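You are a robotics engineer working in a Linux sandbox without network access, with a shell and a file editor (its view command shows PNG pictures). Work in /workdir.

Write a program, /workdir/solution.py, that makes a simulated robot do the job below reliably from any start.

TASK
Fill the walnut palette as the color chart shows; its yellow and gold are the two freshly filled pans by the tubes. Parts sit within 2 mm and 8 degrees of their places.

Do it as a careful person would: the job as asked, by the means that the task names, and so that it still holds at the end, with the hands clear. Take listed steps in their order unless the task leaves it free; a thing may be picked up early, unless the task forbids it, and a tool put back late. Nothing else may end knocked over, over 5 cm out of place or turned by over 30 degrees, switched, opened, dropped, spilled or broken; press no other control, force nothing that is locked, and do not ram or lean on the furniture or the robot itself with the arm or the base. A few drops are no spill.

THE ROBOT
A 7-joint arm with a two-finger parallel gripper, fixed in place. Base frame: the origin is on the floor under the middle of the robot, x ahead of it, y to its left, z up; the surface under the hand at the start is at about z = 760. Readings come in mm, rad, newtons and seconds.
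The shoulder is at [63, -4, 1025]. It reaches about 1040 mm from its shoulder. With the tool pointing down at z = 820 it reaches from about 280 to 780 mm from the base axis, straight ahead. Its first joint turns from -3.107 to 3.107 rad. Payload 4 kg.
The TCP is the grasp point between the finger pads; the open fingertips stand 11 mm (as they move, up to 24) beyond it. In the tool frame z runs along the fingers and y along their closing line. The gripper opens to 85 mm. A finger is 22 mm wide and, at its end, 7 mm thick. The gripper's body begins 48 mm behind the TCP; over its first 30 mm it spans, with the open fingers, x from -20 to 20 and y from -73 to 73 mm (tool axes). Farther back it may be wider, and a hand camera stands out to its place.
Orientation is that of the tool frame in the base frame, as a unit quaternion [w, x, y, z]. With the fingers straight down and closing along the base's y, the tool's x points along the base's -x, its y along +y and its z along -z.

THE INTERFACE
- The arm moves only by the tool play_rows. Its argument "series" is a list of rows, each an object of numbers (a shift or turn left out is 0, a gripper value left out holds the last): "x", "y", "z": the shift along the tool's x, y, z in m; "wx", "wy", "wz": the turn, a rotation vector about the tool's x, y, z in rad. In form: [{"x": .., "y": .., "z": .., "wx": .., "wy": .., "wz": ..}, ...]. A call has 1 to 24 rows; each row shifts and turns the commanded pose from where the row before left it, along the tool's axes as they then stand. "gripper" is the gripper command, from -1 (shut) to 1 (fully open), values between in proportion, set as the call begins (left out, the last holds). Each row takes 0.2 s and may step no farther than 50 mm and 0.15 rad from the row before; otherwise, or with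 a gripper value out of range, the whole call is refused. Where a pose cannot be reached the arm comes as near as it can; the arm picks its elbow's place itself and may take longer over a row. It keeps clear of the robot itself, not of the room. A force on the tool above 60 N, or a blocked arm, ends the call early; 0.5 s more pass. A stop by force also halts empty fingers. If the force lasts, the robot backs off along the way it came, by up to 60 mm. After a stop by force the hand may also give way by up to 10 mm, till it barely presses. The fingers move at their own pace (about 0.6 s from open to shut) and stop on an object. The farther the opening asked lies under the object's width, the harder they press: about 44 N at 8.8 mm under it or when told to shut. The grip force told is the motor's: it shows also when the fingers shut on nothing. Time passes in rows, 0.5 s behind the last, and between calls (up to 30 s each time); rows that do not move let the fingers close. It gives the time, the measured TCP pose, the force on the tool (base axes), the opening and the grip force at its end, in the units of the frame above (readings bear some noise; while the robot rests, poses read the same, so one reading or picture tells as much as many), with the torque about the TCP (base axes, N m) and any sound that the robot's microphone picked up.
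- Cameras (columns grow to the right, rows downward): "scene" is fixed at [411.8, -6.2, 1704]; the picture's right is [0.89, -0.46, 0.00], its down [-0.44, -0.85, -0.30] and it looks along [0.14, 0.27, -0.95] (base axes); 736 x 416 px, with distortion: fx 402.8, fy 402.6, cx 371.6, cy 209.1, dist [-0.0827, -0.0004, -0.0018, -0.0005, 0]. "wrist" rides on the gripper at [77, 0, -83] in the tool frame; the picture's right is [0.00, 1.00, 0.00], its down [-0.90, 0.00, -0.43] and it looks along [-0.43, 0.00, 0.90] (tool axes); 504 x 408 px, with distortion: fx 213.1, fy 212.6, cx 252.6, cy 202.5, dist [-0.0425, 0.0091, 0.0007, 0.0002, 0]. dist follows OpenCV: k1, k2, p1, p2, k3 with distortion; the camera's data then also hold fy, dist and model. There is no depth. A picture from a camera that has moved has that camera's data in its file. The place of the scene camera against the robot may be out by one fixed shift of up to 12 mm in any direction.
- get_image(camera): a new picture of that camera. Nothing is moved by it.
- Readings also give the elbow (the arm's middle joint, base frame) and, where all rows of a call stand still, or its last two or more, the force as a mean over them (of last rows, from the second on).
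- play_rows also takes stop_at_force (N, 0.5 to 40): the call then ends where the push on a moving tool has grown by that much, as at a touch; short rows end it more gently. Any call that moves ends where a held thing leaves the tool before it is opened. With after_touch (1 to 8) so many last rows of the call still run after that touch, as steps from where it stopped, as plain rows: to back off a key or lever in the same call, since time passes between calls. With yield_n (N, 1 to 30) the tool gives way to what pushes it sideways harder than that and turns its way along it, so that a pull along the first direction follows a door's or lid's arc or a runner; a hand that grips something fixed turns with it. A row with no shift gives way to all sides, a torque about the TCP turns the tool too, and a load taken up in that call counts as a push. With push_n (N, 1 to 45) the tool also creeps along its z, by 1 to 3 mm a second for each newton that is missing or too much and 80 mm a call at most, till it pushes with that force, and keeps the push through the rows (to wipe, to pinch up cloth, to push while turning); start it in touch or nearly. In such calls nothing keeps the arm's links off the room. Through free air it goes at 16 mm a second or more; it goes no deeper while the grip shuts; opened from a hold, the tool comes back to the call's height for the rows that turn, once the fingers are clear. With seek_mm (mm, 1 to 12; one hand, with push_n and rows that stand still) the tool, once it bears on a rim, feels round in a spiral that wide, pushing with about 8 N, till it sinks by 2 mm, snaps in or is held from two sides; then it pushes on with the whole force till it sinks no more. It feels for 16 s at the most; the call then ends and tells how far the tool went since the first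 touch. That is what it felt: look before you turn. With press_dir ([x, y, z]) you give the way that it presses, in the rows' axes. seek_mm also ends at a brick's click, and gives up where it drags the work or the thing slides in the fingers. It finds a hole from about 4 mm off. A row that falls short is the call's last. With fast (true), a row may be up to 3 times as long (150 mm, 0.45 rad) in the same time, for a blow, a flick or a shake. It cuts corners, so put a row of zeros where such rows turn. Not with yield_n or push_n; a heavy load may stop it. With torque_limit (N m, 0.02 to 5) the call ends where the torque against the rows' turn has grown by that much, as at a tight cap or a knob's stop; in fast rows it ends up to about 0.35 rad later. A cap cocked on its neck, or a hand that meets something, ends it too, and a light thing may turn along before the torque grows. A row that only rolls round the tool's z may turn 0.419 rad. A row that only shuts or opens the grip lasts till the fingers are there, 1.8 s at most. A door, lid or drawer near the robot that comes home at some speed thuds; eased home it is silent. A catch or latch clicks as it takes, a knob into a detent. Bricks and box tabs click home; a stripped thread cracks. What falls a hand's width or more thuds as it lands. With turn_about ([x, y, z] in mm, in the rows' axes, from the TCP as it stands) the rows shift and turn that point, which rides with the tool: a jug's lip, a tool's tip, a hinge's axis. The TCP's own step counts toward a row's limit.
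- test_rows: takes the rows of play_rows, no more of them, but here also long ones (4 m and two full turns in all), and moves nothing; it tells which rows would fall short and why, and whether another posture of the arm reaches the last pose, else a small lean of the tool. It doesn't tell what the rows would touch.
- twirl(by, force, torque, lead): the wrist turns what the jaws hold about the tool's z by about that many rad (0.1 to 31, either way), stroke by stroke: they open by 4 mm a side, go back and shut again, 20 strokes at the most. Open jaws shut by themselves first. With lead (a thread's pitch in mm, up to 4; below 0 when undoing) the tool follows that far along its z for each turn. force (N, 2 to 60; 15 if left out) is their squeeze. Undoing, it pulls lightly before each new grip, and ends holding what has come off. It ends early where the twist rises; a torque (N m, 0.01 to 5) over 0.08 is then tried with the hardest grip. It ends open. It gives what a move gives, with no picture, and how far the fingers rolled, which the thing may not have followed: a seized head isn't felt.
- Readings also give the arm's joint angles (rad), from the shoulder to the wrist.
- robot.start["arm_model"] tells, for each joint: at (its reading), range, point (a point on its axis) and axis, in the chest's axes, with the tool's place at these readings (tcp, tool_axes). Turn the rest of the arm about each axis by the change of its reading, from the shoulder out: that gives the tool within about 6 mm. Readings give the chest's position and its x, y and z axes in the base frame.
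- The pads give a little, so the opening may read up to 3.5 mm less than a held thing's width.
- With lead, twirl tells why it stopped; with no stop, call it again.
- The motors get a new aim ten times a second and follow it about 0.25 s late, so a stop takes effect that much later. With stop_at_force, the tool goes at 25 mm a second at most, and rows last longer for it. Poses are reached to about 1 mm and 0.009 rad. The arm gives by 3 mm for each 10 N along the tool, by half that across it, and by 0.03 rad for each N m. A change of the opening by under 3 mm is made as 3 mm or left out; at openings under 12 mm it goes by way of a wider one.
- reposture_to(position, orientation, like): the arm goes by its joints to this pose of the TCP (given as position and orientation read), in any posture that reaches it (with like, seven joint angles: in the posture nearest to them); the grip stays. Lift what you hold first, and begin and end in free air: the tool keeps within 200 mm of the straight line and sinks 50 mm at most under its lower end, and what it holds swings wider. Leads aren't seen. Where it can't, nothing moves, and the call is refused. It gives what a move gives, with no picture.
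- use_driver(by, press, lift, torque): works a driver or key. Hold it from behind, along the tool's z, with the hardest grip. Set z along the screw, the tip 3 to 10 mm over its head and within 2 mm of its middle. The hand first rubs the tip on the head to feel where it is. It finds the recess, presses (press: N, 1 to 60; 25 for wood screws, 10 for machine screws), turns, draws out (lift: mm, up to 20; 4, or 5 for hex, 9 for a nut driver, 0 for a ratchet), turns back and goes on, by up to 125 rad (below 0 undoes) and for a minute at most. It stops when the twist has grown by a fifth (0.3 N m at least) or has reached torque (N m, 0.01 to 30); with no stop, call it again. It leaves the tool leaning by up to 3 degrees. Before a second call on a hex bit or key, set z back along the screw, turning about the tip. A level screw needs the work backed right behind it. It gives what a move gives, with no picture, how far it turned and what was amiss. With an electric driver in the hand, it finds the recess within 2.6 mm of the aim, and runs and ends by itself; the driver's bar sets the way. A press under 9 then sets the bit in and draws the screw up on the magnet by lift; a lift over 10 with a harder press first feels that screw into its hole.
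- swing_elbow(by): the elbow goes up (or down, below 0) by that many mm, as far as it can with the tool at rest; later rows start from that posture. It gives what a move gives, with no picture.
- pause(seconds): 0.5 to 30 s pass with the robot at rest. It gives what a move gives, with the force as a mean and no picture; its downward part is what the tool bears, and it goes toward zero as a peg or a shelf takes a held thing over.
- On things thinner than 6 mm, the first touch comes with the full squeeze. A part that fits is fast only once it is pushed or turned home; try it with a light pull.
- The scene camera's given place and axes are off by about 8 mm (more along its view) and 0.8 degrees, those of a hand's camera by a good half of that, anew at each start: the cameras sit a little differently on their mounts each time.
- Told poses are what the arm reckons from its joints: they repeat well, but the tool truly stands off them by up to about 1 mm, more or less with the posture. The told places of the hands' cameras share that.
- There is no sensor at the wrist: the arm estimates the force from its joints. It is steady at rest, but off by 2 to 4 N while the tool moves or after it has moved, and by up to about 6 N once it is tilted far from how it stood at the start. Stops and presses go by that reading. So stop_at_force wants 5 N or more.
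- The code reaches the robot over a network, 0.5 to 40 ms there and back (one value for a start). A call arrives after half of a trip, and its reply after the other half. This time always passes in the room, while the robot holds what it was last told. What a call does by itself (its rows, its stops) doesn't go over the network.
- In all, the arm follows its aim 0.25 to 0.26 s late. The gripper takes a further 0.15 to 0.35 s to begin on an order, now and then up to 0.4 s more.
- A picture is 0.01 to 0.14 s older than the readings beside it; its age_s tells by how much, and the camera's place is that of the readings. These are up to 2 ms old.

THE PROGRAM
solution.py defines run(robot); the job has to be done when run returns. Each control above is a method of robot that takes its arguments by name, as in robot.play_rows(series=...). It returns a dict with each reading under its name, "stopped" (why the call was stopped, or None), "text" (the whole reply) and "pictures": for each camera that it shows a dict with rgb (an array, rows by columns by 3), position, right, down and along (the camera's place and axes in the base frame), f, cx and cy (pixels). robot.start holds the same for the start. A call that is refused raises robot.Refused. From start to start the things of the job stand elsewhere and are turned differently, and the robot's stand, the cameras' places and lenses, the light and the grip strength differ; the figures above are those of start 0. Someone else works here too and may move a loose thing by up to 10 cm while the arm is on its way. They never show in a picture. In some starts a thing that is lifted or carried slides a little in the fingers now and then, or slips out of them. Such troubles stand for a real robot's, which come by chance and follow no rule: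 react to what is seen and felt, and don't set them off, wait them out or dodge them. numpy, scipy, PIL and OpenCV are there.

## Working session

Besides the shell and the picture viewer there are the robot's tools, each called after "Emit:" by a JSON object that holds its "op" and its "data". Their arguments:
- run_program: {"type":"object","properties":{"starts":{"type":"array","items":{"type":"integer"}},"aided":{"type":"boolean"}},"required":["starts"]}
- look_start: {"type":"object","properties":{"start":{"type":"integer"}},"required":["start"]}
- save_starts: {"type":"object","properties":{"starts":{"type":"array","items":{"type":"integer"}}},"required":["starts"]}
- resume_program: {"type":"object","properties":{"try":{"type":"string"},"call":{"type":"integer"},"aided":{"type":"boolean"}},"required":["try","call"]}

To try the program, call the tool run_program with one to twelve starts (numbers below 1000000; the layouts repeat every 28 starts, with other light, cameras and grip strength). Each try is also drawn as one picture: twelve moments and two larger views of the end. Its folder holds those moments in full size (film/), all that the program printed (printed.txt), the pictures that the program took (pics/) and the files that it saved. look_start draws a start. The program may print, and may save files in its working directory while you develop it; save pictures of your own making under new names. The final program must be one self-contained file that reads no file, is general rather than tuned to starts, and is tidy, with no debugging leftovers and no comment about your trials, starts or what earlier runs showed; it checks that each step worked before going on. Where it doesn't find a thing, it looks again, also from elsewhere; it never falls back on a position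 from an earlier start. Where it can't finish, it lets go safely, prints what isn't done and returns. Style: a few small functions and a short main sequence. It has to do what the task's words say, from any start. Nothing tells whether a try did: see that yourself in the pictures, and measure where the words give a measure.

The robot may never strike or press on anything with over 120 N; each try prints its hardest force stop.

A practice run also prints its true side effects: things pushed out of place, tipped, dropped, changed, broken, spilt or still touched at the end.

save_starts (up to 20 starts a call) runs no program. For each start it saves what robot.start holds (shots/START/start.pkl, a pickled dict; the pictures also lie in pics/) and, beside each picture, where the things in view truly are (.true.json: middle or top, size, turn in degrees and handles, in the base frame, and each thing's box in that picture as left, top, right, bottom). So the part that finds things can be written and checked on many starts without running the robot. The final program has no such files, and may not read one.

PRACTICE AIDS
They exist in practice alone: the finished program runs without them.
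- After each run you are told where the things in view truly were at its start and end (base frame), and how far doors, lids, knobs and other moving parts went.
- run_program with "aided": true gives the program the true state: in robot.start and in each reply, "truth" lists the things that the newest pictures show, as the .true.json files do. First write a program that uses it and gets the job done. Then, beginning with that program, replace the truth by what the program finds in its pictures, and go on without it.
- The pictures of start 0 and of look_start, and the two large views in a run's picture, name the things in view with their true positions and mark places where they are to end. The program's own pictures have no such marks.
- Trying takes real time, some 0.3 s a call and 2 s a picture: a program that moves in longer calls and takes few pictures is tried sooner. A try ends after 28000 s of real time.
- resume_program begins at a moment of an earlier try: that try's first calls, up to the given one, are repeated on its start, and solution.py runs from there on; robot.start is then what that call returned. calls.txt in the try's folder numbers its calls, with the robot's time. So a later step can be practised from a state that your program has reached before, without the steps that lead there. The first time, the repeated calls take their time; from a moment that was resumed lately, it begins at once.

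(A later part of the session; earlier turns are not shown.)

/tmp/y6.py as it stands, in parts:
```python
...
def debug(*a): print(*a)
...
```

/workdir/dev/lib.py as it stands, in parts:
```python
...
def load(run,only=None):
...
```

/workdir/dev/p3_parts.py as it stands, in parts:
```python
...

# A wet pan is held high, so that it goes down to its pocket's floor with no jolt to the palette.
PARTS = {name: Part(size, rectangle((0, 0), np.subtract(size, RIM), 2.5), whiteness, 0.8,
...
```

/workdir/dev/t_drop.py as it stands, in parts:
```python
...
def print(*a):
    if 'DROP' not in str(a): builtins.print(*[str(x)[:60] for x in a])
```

```bash
cd /workdir; tail -n +1 dev/t_wet*.py | cut -c1-220; grep -l "MOVED \(aryl\|quin\)" runs/*/debug.txt | tr '\n' ' '
```

```text
==> dev/t_wet.py <==
import random
def true_of(name):
    for t in TAP[0].last.get('truth') or []:
        if tkey(t['name'])==name: return t
def upright(desk,name):
    failed=[]
    for k in range(8):
        try:
            view,shape,frame=locate(desk,name)
            if shape==name and abs(frame[2,3]-desk.mat-10)<2: return frame
            grip=choose_grip(desk,view,shape,frame,failed); failed.append(grip.hand)
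            pick(desk,name,grip); failed.pop(); set_down(desk,tip=grip.square and shape!=name)
        except Lost: return None
        except Trouble as t: debug('TROUBLE',t); recover(desk)
def run(robot):
    robot=Tap(robot);arm=Arm(robot);desk=None; R=[]
    rnd=random.Random(int(abs(robot.start['position'][0]*1000))+int(robot.start['pictures']['wrist']['f']*1000))
    try:
        arm.take_posture()
        desk=Desk(arm,calibrate(arm,find_palette(arm,782.,{})))
        desk.survey()
        name='yellow'
        while robot.n<750:
            frame=upright(desk,name)
            if frame is None:
                if name=='gold': break
                name='gold'; continue
            t0=true_of(name); frame=slid(frame,(0,0,np.pi*(abs(wrap(heading(frame)-azimuth(frame[:3,3])))>np.pi/2)))
            hand=gripping_hand(name,frame,0,0)
            arm.move(desk.carried(hand),opening=26); arm.move(shifted(hand,10*UP),step=10)
            off=np.zeros(3); dyaw=0
            while robot.n<750:
                h=shifted(hand,off)@pose(turn=-dyaw*UP)
                arm.move(h,step=5)
                arm.set_opening(9)
                if not holding(arm,19): arm.set_opening(26); break
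                h=arm.hand
                dz=rnd.choice([-3,-1.4,-1.4,0,0.5,1]); lat=rnd.choice([0,0,0.8]); tl=rnd.choice([0,0,0,1.5,-1.5,3]); ax=rnd.choice([0,1]); op=rnd.choice([19.3,22.4,22.4])
                turn=np.eye(3)[ax]*np.radians(tl); lift=abs(np.sin(np.radians(tl)))*(9.5,8)[ax]
                g=shifted(h@pose(turn=turn),(dz+lift)*UP)
                arm.move(shifted(h@pose(turn=turn),4*UP),shifted(g,(1.5-min(dz,0))*UP),step=3,exact=False)
                arm.move(g,g@pose((0,lat,0)),step=1.5,exact=False)
                a=true_of(name); F=arm.reading['wrist_force']; hz=arm.hand[2,3]-h[2,3]-lift
                arm.set_opening(op); b=true_of(name)
                arm.set_opening(26); c=true_of(name)
                R.append(dict(dz=dz,lat=lat,tl=tl,ax=ax,op=op,a=a,b=b,c=c,F=F,hz=hz,gf=0))
                debug('CYCLE',dz,lat,tl,ax,op,round(hz,1),np.round(F),np.subtract(c['centre'],a['centre']),c['yaw']-a['yaw'],a['tilt'],b['tilt'],c['tilt'])
                off=np.subtract(c['centre'],t0['centre'])*(1,1,0); dyaw=wrap(np.radians(c['yaw']-t0['yaw']),np.pi)
                if c['tilt']>5 or np.linalg.norm(off)>25 or abs(dyaw)>0.5: break
                if np.linalg.norm(np.subtract(c['centre'],a['centre'])[:2])>2.5 or abs(c['yaw']-a['yaw'])>8:
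                    arm.move(shifted(arm.hand,12*UP),step=10); arm.move(shifted(hand,off+10*UP)@pose(turn=-dyaw*UP))
            arm.move(desk.carried(arm.hand),step=10)
            c=true_of(name); desk.note(name,pose(np.add(c['centre'],(0,0,5))))
    finally:
        dump(mount=arm.mount,palette=desk and desk.palette,R=R)

==> dev/t_wet2.py <==
import random
def true_of(name):
    for t in TAP[0].last.get('truth') or []:
        if tkey(t['name'])==name: return t
def run(robot):
    robot=Tap(robot);arm=Arm(robot);desk=None; R=[]
    rnd=random.Random(int(abs(robot.start['position'][0]*1000))+int(robot.start['pictures']['wrist']['f']*1000))
    try:
        arm.take_posture()
        desk=Desk(arm,calibrate(arm,find_palette(arm,782.,{})))
        desk.survey()
        name='gold'
        while robot.n<800:
            fill(desk,name)
            if name not in desk.filled:
                if name=='yellow': break
                name='yellow'; continue
            seat=desk.palette@PARTS[name].seat
            hand=seat@pose((0,0,-3.8))@FINGERS_DOWN
            arm.move(desk.carried(hand),opening=26); arm.move(shifted(hand,8*UP),step=10)
            while robot.n<800:
                arm.move(hand,step=5)
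                arm.set_opening(9)
                if not holding(arm,19): arm.set_opening(26); break
                h=arm.hand
                dz=rnd.choice([-3,-1.4,0,0.6,1.2]); lat=rnd.choice([(0,0),(0,0),(1.2,0),(-1.2,0),(0,1.2),(0,-1.2)]); tl=rnd.choice([0,0,0,1.5,-1.5]); ax=rnd.choice([0,1]); op=rnd.choice([19.3,22.4,22.4,26])
                turn=np.eye(3)[ax]*np.radians(tl); lift=abs(np.sin(np.radians(tl)))*(9.5,8)[ax]
                g=shifted(h@pose(turn=turn),(dz+lift)*UP)@pose((*lat,0))
                arm.move(shifted(h@pose(turn=turn),3*UP),shifted(g,(1.5-min(dz,0))*UP),g,step=2,exact=False)
                a=true_of(name); F=arm.reading['wrist_force']; hz=arm.hand[2,3]-h[2,3]-lift; h1=arm.hand
                arm.set_opening(op); b=true_of(name)
                if op<26: arm.set_opening(26)
                c=true_of(name); spring=(inverse(h1)@arm.hand)[:3,3]
                R.append(dict(dz=dz,lat=lat,tl=tl,ax=ax,op=op,a=a,b=b,c=c,F=F,hz=hz,spring=spring))
                debug('CYCLE',dz,lat,tl,ax,op,round(hz,1),np.round(F),spring.round(1),np.subtract(c['centre'],a['centre']),c['yaw']-a['yaw'],a['tilt'],b['tilt'],c['tilt'])
                if c['tilt']>5 or np.linalg.norm(np.subtract(c['centre'],seat[:3,3]-5*UP))>3: break
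            arm.move(desk.carried(arm.hand),step=10)
            c=true_of(name); del desk.filled[name]; desk.note(name,pose(np.add(c['centre'],(0,0,5))))
    finally:
        dump(mount=arm.mount,palette=desk and desk.palette,R=R)

==> dev/t_wet3.py <==
import random
def true_of(name):
    for t in TAP[0].last.get('truth') or []:
        if tkey(t['name'])==name: return t
def run(robot):
    robot=Tap(robot);arm=Arm(robot);desk=None; R=[]
    rnd=random.Random(int(abs(robot.start['position'][0]*1000))+int(robot.start['pictures']['wrist']['f']*1000))
    try:
        arm.take_posture()
        desk=Desk(arm,calibrate(arm,find_palette(arm,782.,{})))
        desk.survey()
        name='gold'
        for n in 'scarlet rose violet cobalt olive slate'.split(): fill(desk,n)
        while robot.n<900:
            fill(desk,'yellow') if 'yellow' not in desk.filled else 0
            fill(desk,name)
            if name not in desk.filled:
                break
            seat=desk.palette@PARTS[name].seat
            hand=seat@pose((0,0,-3.8))@FINGERS_DOWN
            arm.move(desk.carried(hand),opening=26); arm.move(shifted(hand,8*UP),step=10)
            while robot.n<900:
                arm.move(hand,step=5,exact=False)
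                arm.set_opening(9)
                if not holding(arm,19): arm.set_opening(26); break
                h=arm.hand
                dz=rnd.choice([-1.6,-1.6,0,0.7]); lat=rnd.choice([(0,0),(0,0.8),(0,-0.8)]); tl=rnd.choice([0,0,0.7,-0.7]); ax=rnd.choice([0,1]); op=rnd.choice([19.3,22.4,22.4,26])
                turn=np.eye(3)[ax]*np.radians(tl); lift=abs(np.sin(np.radians(tl)))*(9.5,8)[ax]
                g=shifted(h@pose(turn=turn),(dz+lift)*UP)@pose((*lat,0))
                arm.move(shifted(h@pose(turn=turn),2*UP),g,step=2,exact=False)
                a=true_of(name); F=arm.reading['wrist_force']; hz=arm.hand[2,3]-h[2,3]-lift; h1=arm.hand
                arm.set_opening(op); b=true_of(name)
                if op<26: arm.set_opening(26)
                y=true_of('yellow'); c=true_of(name); spring=(inverse(h1)@arm.hand)[:3,3]
                R.append(dict(dz=dz,lat=lat,tl=tl,ax=ax,op=op,a=a,b=b,c=c,F=F,hz=hz,spring=spring,y=y))
                debug('CYCLE',dz,lat,tl,ax,op,round(hz,1),np.round(F),spring.round(1),np.subtract(c['centre'],a['centre']),c['yaw']-a['yaw'],a['tilt'],b['tilt'],y['tilt'],c['tilt'])
                if y['tilt']>5: del desk.filled['yellow']; desk.note('yellow',pose(np.add(y['centre'],(0,0,5)))); break
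                if c['tilt']>5 or np.linalg.norm(np.subtract(c['centre'],seat[:3,3]-5*UP))>3: break
            arm.move(desk.carried(arm.hand),step=10,exact=False)
            c=true_of(name); del desk.filled[name]; desk.note(name,pose(np.add(c['centre'],(0,0,5))))
    finally:
        dump(mount=arm.mount,palette=desk and desk.palette,R=R)
runs/017_start35/debug.txt runs/018_start34/debug.txt runs/022_start30/debug.txt runs/022_start34/debug.txt runs/022_start35/debug.txt runs/022_start38/debug.txt runs/022_start63/debug.txt runs/022_start91/debug.txt runs/024_start40/debug.txt runs/030_start52/debug.txt runs/036_start2005/debug.txt runs/045_start4004/debug.txt runs/047_start4004/debug.txt runs/048_start4004/debug.txt 
```

```bash
cd /workdir; grep -c CYCLE runs/*/debug.txt | grep -v ":0"; python3 - <<'EOF'
import pickle,glob,collections,numpy as np
for f in sorted(glob.glob('runs/0[12]*/debug.txt')):
    if 'CYCLE' not in open(f).read(): continue
    try: d=pickle.load(open(f.replace('debug.txt','log.pkl'),'rb'))
    except Exception as e: print(f,e); continue
    R=d.get('R') or []
    c=collections.Counter()
    for r in R:
        j=r['c']['tilt']>5 or np.linalg.norm(np.subtract(r['c']['centre'],r['a']['centre']))>3
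        y='y' in r and r['y'] and (r['y']['tilt']>5 or r['y']['centre'][2]>783)
        c[r['dz'],'n']+=1; c[r['dz'],'self']+=int(j); c[r['dz'],'nb']+=int(bool(y))
    print(f,'y' in R[0] if R else None,{dz:(c[dz,'n'],c[dz,'self'],c[dz,'nb']) for dz in sorted({k[0] for k in c})})
EOF
grep -H "MOVED \(aryl\|quin\)" runs/02[24]*/debug.txt runs/03*/debug.txt runs/045*/debug.txt | cut -c1-170
```

```text
runs/018_start0/debug.txt:113
runs/018_start30/debug.txt:114
runs/018_start34/debug.txt:106
runs/018_start35/debug.txt:113
runs/018_start36/debug.txt:111
runs/018_start38/debug.txt:115
runs/019_start0/debug.txt:30
runs/019_start25/debug.txt:137
runs/019_start30/debug.txt:135
runs/019_start34/debug.txt:141
runs/019_start35/debug.txt:120
runs/019_start36/debug.txt:87
runs/019_start38/debug.txt:61
runs/019_start63/debug.txt:117
runs/022_start0/debug.txt:118
runs/022_start30/debug.txt:114
runs/022_start34/debug.txt:106
runs/022_start35/debug.txt:94
runs/022_start36/debug.txt:129
runs/022_start38/debug.txt:42
runs/022_start63/debug.txt:126
runs/022_start91/debug.txt:135
runs/018_start0/debug.txt False {-3: (30, 0, 0), -1.4: (40, 1, 0), 0: (18, 0, 0), 0.5: (15, 0, 0), 1: (10, 0, 0)}
runs/018_start30/debug.txt False {-3: (28, 0, 0), -1.4: (36, 0, 0), 0: (24, 0, 0), 0.5: (9, 0, 0), 1: (17, 0, 0)}
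runs/018_start34/debug.txt False {-3: (29, 1, 0), -1.4: (41, 2, 0), 0: (12, 0, 0), 0.5: (12, 1, 0), 1: (12, 0, 0)}
runs/018_start35/debug.txt False {-3: (17, 0, 0), -1.4: (41, 0, 0), 0: (22, 0, 0), 0.5: (9, 1, 0), 1: (24, 2, 0)}
runs/018_start36/debug.txt False {-3: (16, 0, 0), -1.4: (41, 0, 0), 0: (19, 0, 0), 0.5: (15, 0, 0), 1: (20, 1, 0)}
runs/018_start38/debug.txt False {-3: (19, 0, 0), -1.4: (40, 1, 0), 0: (18, 1, 0), 0.5: (18, 1, 0), 1: (20, 0, 0)}
runs/019_start0/debug.txt False {-3: (9, 1, 0), -1.4: (8, 1, 0), 0: (3, 0, 0), 0.6: (5, 1, 0), 1.2: (5, 2, 0)}
runs/019_start25/debug.txt False {-3: (31, 2, 0), -1.4: (28, 0, 0), 0: (30, 3, 0), 0.6: (22, 0, 0), 1.2: (26, 8, 0)}
runs/019_start30/debug.txt False {-3: (35, 0, 0), -1.4: (23, 1, 0), 0: (20, 2, 0), 0.6: (30, 2, 0), 1.2: (27, 7, 0)}
runs/019_start34/debug.txt False {-3: (33, 1, 0), -1.4: (29, 1, 0), 0: (27, 2, 0), 0.6: (33, 3, 0), 1.2: (19, 4, 0)}
runs/019_start35/debug.txt False {-3: (19, 1, 0), -1.4: (27, 1, 0), 0: (24, 3, 0), 0.6: (24, 0, 0), 1.2: (26, 11, 0)}
runs/019_start36/debug.txt False {-3: (17, 0, 0), -1.4: (22, 1, 0), 0: (16, 3, 0), 0.6: (18, 5, 0), 1.2: (14, 4, 0)}
runs/019_start38/debug.txt False {-3: (10, 1, 0), -1.4: (20, 2, 0), 0: (12, 1, 0), 0.6: (7, 0, 0), 1.2: (12, 1, 0)}
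runs/019_start63/debug.txt False {-3: (20, 1, 0), -1.4: (26, 0, 0), 0: (21, 1, 0), 0.6: (23, 3, 0), 1.2: (27, 7, 0)}
runs/022_start0/debug.txt True {-1.6: (64, 0, 0), 0: (23, 1, 0), 0.7: (31, 1, 0)}
runs/022_start30/debug.txt True {-1.6: (65, 1, 1), 0: (21, 0, 0), 0.7: (28, 2, 0)}
runs/022_start34/debug.txt True {-1.6: (54, 5, 0), 0: (26, 2, 0), 0.7: (26, 3, 1)}
runs/022_start35/debug.txt True {-1.6: (43, 1, 1), 0: (32, 1, 1), 0.7: (19, 1, 0)}
runs/022_start36/debug.txt True {-1.6: (68, 0, 0), 0: (29, 0, 0), 0.7: (32, 0, 0)}
runs/022_start38/debug.txt True {-1.6: (23, 0, 1), 0: (11, 0, 0), 0.7: (8, 0, 1)}
runs/022_start63/debug.txt True {-1.6: (65, 0, 0), 0: (28, 2, 0), 0.7: (33, 4, 0)}
runs/022_start91/debug.txt True {-1.6: (73, 0, 0), 0: (30, 1, 0), 0.7: (32, 2, 0)}
runs/022_start30/debug.txt:[369 p55]   MOVED arylide yellow deep half pan [476. 265. 782.] [474. 267. 785.] 21
runs/022_start34/debug.txt:[584 p79]   MOVED arylide yellow deep half pan [475.  53. 782.] [478.  52. 782.] 1
runs/022_start34/debug.txt:[690 p79]   MOVED arylide yellow deep half pan [474.  54. 782.] [470.  87. 774.] 87
runs/022_start35/debug.txt:[641 p56]   MOVED arylide yellow deep half pan [473. -97. 782.] [475. -68. 775.] 87
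runs/022_start35/debug.txt:[674 p62]   MOVED arylide yellow deep half pan [406.  14. 786.] [405.  15. 775.] 32
runs/022_start35/debug.txt:[802 p87]   MOVED arylide yellow deep half pan [473. -99. 782.] [ 473. -100.  785.] 19
runs/022_start35/debug.txt:[814 p89]   MOVED quinacridone gold half pan [ 474. -121.  782.] [ 474. -120.  785.] 18
runs/022_start38/debug.txt:[421 p52]   MOVED arylide yellow deep half pan [474.   0. 782.] [520.   0. 766.] 175
runs/022_start38/debug.txt:[439 p55]   MOVED arylide yellow deep half pan [386. 104. 784.] [387. 104. 775.] 101
runs/022_start38/debug.txt:[457 p58]   MOVED arylide yellow deep half pan [435.  98. 785.] [434.  98. 775.] 32
runs/022_start38/debug.txt:[458 p58]   MOVED arylide yellow deep half pan [434.  98. 775.] [451.  63. 778.] 133
runs/022_start63/debug.txt:[697 p56]   MOVED arylide yellow deep half pan [474. -98. 782.] [ 528. -266.  765.] 0
runs/022_start91/debug.txt:[275 p59]   MOVED arylide yellow deep half pan [474. -99. 782.] [ 528. -122.  771.] 46
runs/022_start91/debug.txt:[276 p59]   MOVED arylide yellow deep half pan [ 528. -122.  771.] [ 528. -137.  765.] 0
runs/024_start40/debug.txt:[541 p135]   MOVED arylide yellow deep half pan [516. 373. 789.] [510. 377. 789.] 86
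runs/024_start40/debug.txt:[646 p158]   MOVED arylide yellow deep half pan [524. 359. 785.] [598. 260. 790.] 30
runs/030_start52/debug.txt:[467 p98]   MOVED arylide yellow deep half pan [511. 372. 782.] [505. 383. 787.] 0
runs/036_start2005/debug.txt:[1683 p597]   MOVED quinacridone gold half pan [367. 355. 785.] [367. 356. 776.] 31
runs/045_start4004/debug.txt:[486 p101]   MOVED quinacridone gold half pan [491. 391. 782.] [541. 322. 790.] 87
runs/045_start4004/debug.txt:[583 p133]   MOVED quinacridone gold half pan [636. 151. 784.] [636. 151. 775.] 32
```

```bash
cd /workdir; grep -H "^yellow\|^gold" runs/02[3-9]*/printed.txt runs/03*/printed.txt runs/045*/printed.txt | cut -c1-150; grep -h "insert \(yellow\|gold\)" runs/02[3-9]*/debug.txt runs/03*/debug.txt runs/045*/debug.txt | wc -l; for b in dev_bak1 dev_bak2 dev_bak3 dev_bak4; do echo $b; ls -ld --time-style=full-iso $b | cut -c30-; grep -n -A14 "^def insert" $b/p4_job.py | grep -i "goal\|feel"; done; grep -n "in WET" dev_bak*/p*.py | cut -c1-170
```

```text
runs/024_start40/printed.txt:yellow: it is not seen in its place
runs/024_start40/printed.txt:yellow: it is not to be seen
runs/024_start40/printed.txt:gold: it does not go into its place
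runs/024_start40/printed.txt:gold: it does not go into its place
runs/024_start43/printed.txt:gold: it is not to be seen
runs/024_start43/printed.txt:gold: it is not to be seen
runs/024_start43/printed.txt:gold: it is not to be seen
runs/024_start43/printed.txt:gold: it is not to be seen
runs/030_start52/printed.txt:gold: it is not seen in its place
runs/030_start52/printed.txt:gold: the fingers did not close on it
runs/030_start52/printed.txt:gold: the fingers did not close on it
runs/030_start52/printed.txt:gold: the fingers met something on their way down
runs/036_start2005/printed.txt:gold: it is not seen in its place
runs/045_start4004/printed.txt:gold: the fingers did not close on it
runs/045_start4013/printed.txt:yellow: the fingers did not close on it
109
dev_bak1
 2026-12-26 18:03:21.508585136 +0000 dev_bak1
287-        goal = seating_hand(desk, name, grip, held) @ pose((nudge, 0, 0))
288-        arm.move(shifted(goal, 7 * UP), step=8)
289-        error = goal[:3, 3] - arm.hand[:3, 3]
291-            arm.feel(goal, force, step=1.5)
292-            short = arm.hand[2, 3] - goal[2, 3]
293-            debug("insert", name, error.round(1), (goal[:3, 3] - arm.hand[:3, 3]).round(1), np.round(arm.reading["wrist_force"]))
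dev_bak2
 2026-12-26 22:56:14.052921120 +0000 dev_bak2
375-        goal = shifted(home, max(desk.palette[2, 3] - home[2, 3], -1) * UP)
376-        short = arm.feel(goal)
377-        debug("insert", desk.hold.name, (goal[:3, 3] - arm.hand[:3, 3]).round(1), round(arm.hand[2, 3] - home[2, 3], 1), np.round(arm.reading["wrist_force"]))
dev_bak3
 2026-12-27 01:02:33.523767428 +0000 dev_bak3
406-        goal = shifted(home, max(desk.palette[2, 3] - lowest, 0.9) * UP)
407-        short = arm.feel(goal)
408-        debug("insert", desk.hold.name, (goal[:3, 3] - arm.hand[:3, 3]).round(1), round(arm.hand[2, 3] - home[2, 3], 1), np.round(arm.reading["wrist_force"]))
dev_bak4
 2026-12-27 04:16:14.650518665 +0000 dev_bak4
406-        goal = shifted(home, max(desk.palette[2, 3] - lowest, 0.9) * UP)
407-        short = arm.feel(goal)
408-        debug("insert", desk.hold.name, (goal[:3, 3] - arm.hand[:3, 3]).round(1), round(arm.hand[2, 3] - home[2, 3], 1), np.round(arm.reading["wrist_force"]))
dev_bak2/p3_parts.py:29:                    (2, 2, 5, 0.4, 0.4, 0.15), (0, 0, -4.3 if name in WET else -6.0),
dev_bak2/p4_job.py:368:        arm.move(desk.carried(seating_hand(desk)), step=15 if desk.hold.name in WET else 35)
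dev_bak3/p3_parts.py:30:                    (2, 2, 5, 0.4, 0.4, 0.15), (0, 0, -4.3 if name in WET else -6.0),
dev_bak3/p4_job.py:398:        arm.move(desk.carried(seating_hand(desk)), step=15 if desk.hold.name in WET else 35)
dev_bak3/p4_job.py:447:        return not astray, name in WET, desk.attempts[name] // IN_A_ROW, spare
dev_bak4/p3_parts.py:30:                    (2, 2, 5, 0.4, 0.4, 0.15), (0, 0, -4.3 if name in WET else -6.0),
dev_bak4/p4_job.py:398:        arm.move(desk.carried(seating_hand(desk)), step=15 if desk.hold.name in WET else 35)
dev_bak4/p4_job.py:447:        return not astray, name in WET, desk.attempts[name] // IN_A_ROW, spare
dev_bak5/p3_parts.py:30:                    (2, 2, 5, 0.4, 0.4, 0.15), (0, 0, -4.3 if name in WET else -6.0),
dev_bak5/p4_job.py:410:        arm.move(desk.carried(seating_hand(desk)), step=15 if desk.hold.name in WET else 35)
dev_bak5/p4_job.py:460:        return not astray, near_home, name in WET, desk.attempts[name] // IN_A_ROW, spare
```

```bash
cd /workdir; python3 - <<'EOF'
import glob,re,collections
by=collections.defaultdict(list)
for f in sorted(glob.glob('runs/0[2-4]*/debug.txt')):
    for l in open(f):
        m=re.search(r'insert (yellow|gold) \[.*?\] (-?[\d.]+) \[(.*)\]',l)
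        if m: by[f[5:8]].append((float(m[2]),round(float(m[3].split()[2]))))
for k,v in by.items(): print(k,v)
EOF
ls -ld --time-style=full-iso runs/0{24,25,26,27,28,29,30,31}_* | awk '{print $7,$9}' | sort -k2 | awk '{k=substr($2,6,3); if(k!=p) print; p=k}'; sed -n '/^\[46[0-9] /p;/^\[47[0-9] /p' runs/030_start52/debug.txt | cut -c1-160
```

```text
022 [(0.7, 1), (0.4, 1), (-0.1, 1), (0.1, 1), (0.8, 4), (0.2, 4), (0.1, 3), (0.4, 3), (0.5, 0), (-0.1, 3), (0.2, 3), (0.1, 3), (-0.0, 3), (0.2, 2), (0.3, 3), (0.2, 3), (-0.4, 2), (0.6, 4), (0.3, 4), (0.3, 2), (0.3, 3), (0.9, 1), (0.6, 6), (0.9, 4), (0.1, 0), (-0.7, 1), (0.6, 5)]
024 [(0.7, 0), (0.3, 1), (1.6, 0), (0.2, 1), (0.8, 0), (0.5, 1), (1.6, 1), (1.3, 1), (1.1, 1), (12.3, 4), (14.0, 1), (11.3, 2), (13.3, 1), (1.2, 1), (0.5, 0), (0.6, 1), (0.8, 2), (0.9, 0), (1.1, 0), (0.6, 0), (0.9, 3), (1.1, 2), (0.7, 1), (1.2, 1), (0.3, 2), (1.4, 0), (1.0, 2), (0.7, 1)]
030 [(1.4, 0), (0.3, 1), (0.9, 0), (0.5, 1), (0.8, 2), (0.5, 2), (0.8, 1), (1.6, 2), (0.5, 2), (1.0, 1), (1.2, 2), (0.4, 2), (1.0, 0), (0.5, 2), (0.8, 1), (1.1, 1), (1.4, 2), (0.8, 1), (0.6, -1), (1.1, -2), (0.8, 2), (1.3, 1), (0.5, 2), (1.3, 0), (1.0, 0), (1.6, 0)]
032 [(0.8, 2), (0.8, 4), (0.5, 0), (1.0, 0)]
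035 [(1.6, 3), (0.9, 4), (1.4, 0), (0.9, 0), (0.7, 0), (0.3, 1), (0.8, 2), (0.6, 2), (0.5, 1), (0.5, 1), (0.6, 1), (1.4, -1), (0.7, 0), (1.0, -1), (1.3, 1), (1.6, 0)]
036 [(-0.0, 1), (1.2, -1), (1.1, 1), (0.7, 1), (1.0, 2), (1.9, 0), (1.4, 1), (0.6, 0), (0.9, 0), (1.2, 0)]
040 [(-0.6, 2), (1.7, 0), (0.5, 1), (0.5, -1), (1.3, 2), (0.9, 1), (0.6, 0), (0.6, 1), (1.5, 0), (1.5, -1), (0.3, 2), (1.2, 1)]
045 [(0.3, -1), (0.2, 0), (0.7, -1), (1.4, 0), (0.7, 0), (1.2, 1), (0.8, 2), (0.5, 0), (1.1, 1), (1.1, 0), (0.9, 0), (0.9, 0), (1.1, 0), (0.5, 2), (0.5, 1), (0.1, 2), (1.0, 0), (0.6, 0), (1.0, 1), (0.8, 0), (1.2, 0), (0.4, 1), (1.3, 3), (1.1, 2), (1.0, 2)]
048 [(0.9, -2), (0.7, 0)]
23:40:37.749038537 runs/024_start31
00:09:57.425102852 runs/025_start40
00:12:28.977108391 runs/026_start40
00:14:08.125112015 runs/027_start40
00:15:41.557115430 runs/028_start40
00:31:12.129149441 runs/029_start40
00:56:39.149205253 runs/030_start40
01:24:07.797265510 runs/031_start1008
[460 p97] held [ 0.3 -0.2 -4.5] 19.1
[463 p98] follow [555.7 274.6] -44.94 0.98
[463 p98] drift gold 0.22 0.5 6 true [[0.5, -1.4, -0.8, 0]]
[466 p98] insert gold [-0.2 -0.3 -0.2] 1.1 [-0. -1.  1.]
[467 p98]   MOVED arylide yellow deep half pan [511. 372. 782.] [505. 383. 787.] 0
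[471 p99] follow [555.4 274.6] -45.01 0.92
[471 p99] seated gold [-1.9  1.5  0. ] 0.79 24
[471 p99] TROUBLE gold it is not seen in its place
[477 p100] follow [555.6 274.8] -44.98 0.93
[479 p101] follow [555.7 274.3] -44.91 0.91
[479 p101] seated scarlet [0.2 0.7 0. ] 1.0 24
[479 p101] seated lemon [-0.5  0.6  0. ] 1.0 36
[479 p101] seated orange [-0.6  0.3  0. ] 1.0 36
[479 p101] seated crimson [-0.7  0.6  0. ] 1.0 36
[479 p101] seated yellow [ 1.3 -0.5 -0. ] 0.62 24
```

```bash
cd /workdir; python3 dev/final.py; python3 -m pyflakes solution.py 2>&1 | head; grep -n -B2 -A2 "^$" solution.py | awk 'BEGIN{c=0} /^[0-9]+:$/{c++; if(c>2) print "3 blank at", $0; next} {c=0}' | head
```

```text
long 954     """A yaw along the part's x with little twist of the wrist. The brush shows best from its tip."""
1439 lines
python3.13: No module named pyflakes
```

```bash
cd /workdir; python3 - <<'EOF'
p='dev/p4_job.py'; s=open(p).read()
s=s.replace('''"""A yaw along the part's x with little twist of the wrist. The brush shows best from its tip."""''','''"""A yaw along the part's x that twists the wrist little. The brush shows best from its tip."""''')
open(p,'w').write(s)
p='dev/p3_parts.py'; s=open(p).read()
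s=s.replace("# A wet pan is held high, so that it goes down to its pocket's floor with no jolt to the palette.","# A wet pan is held high, so that it is let go just over its pocket's floor.")
open(p,'w').write(s)
EOF
python3 dev/final.py; cp solution.py final_v2.py; python3 -c "import ast;ast.parse(open('solution.py').read())"; grep -n "truth\|open(\|debug\|pickle" solution.py
```

```text
1439 lines
```

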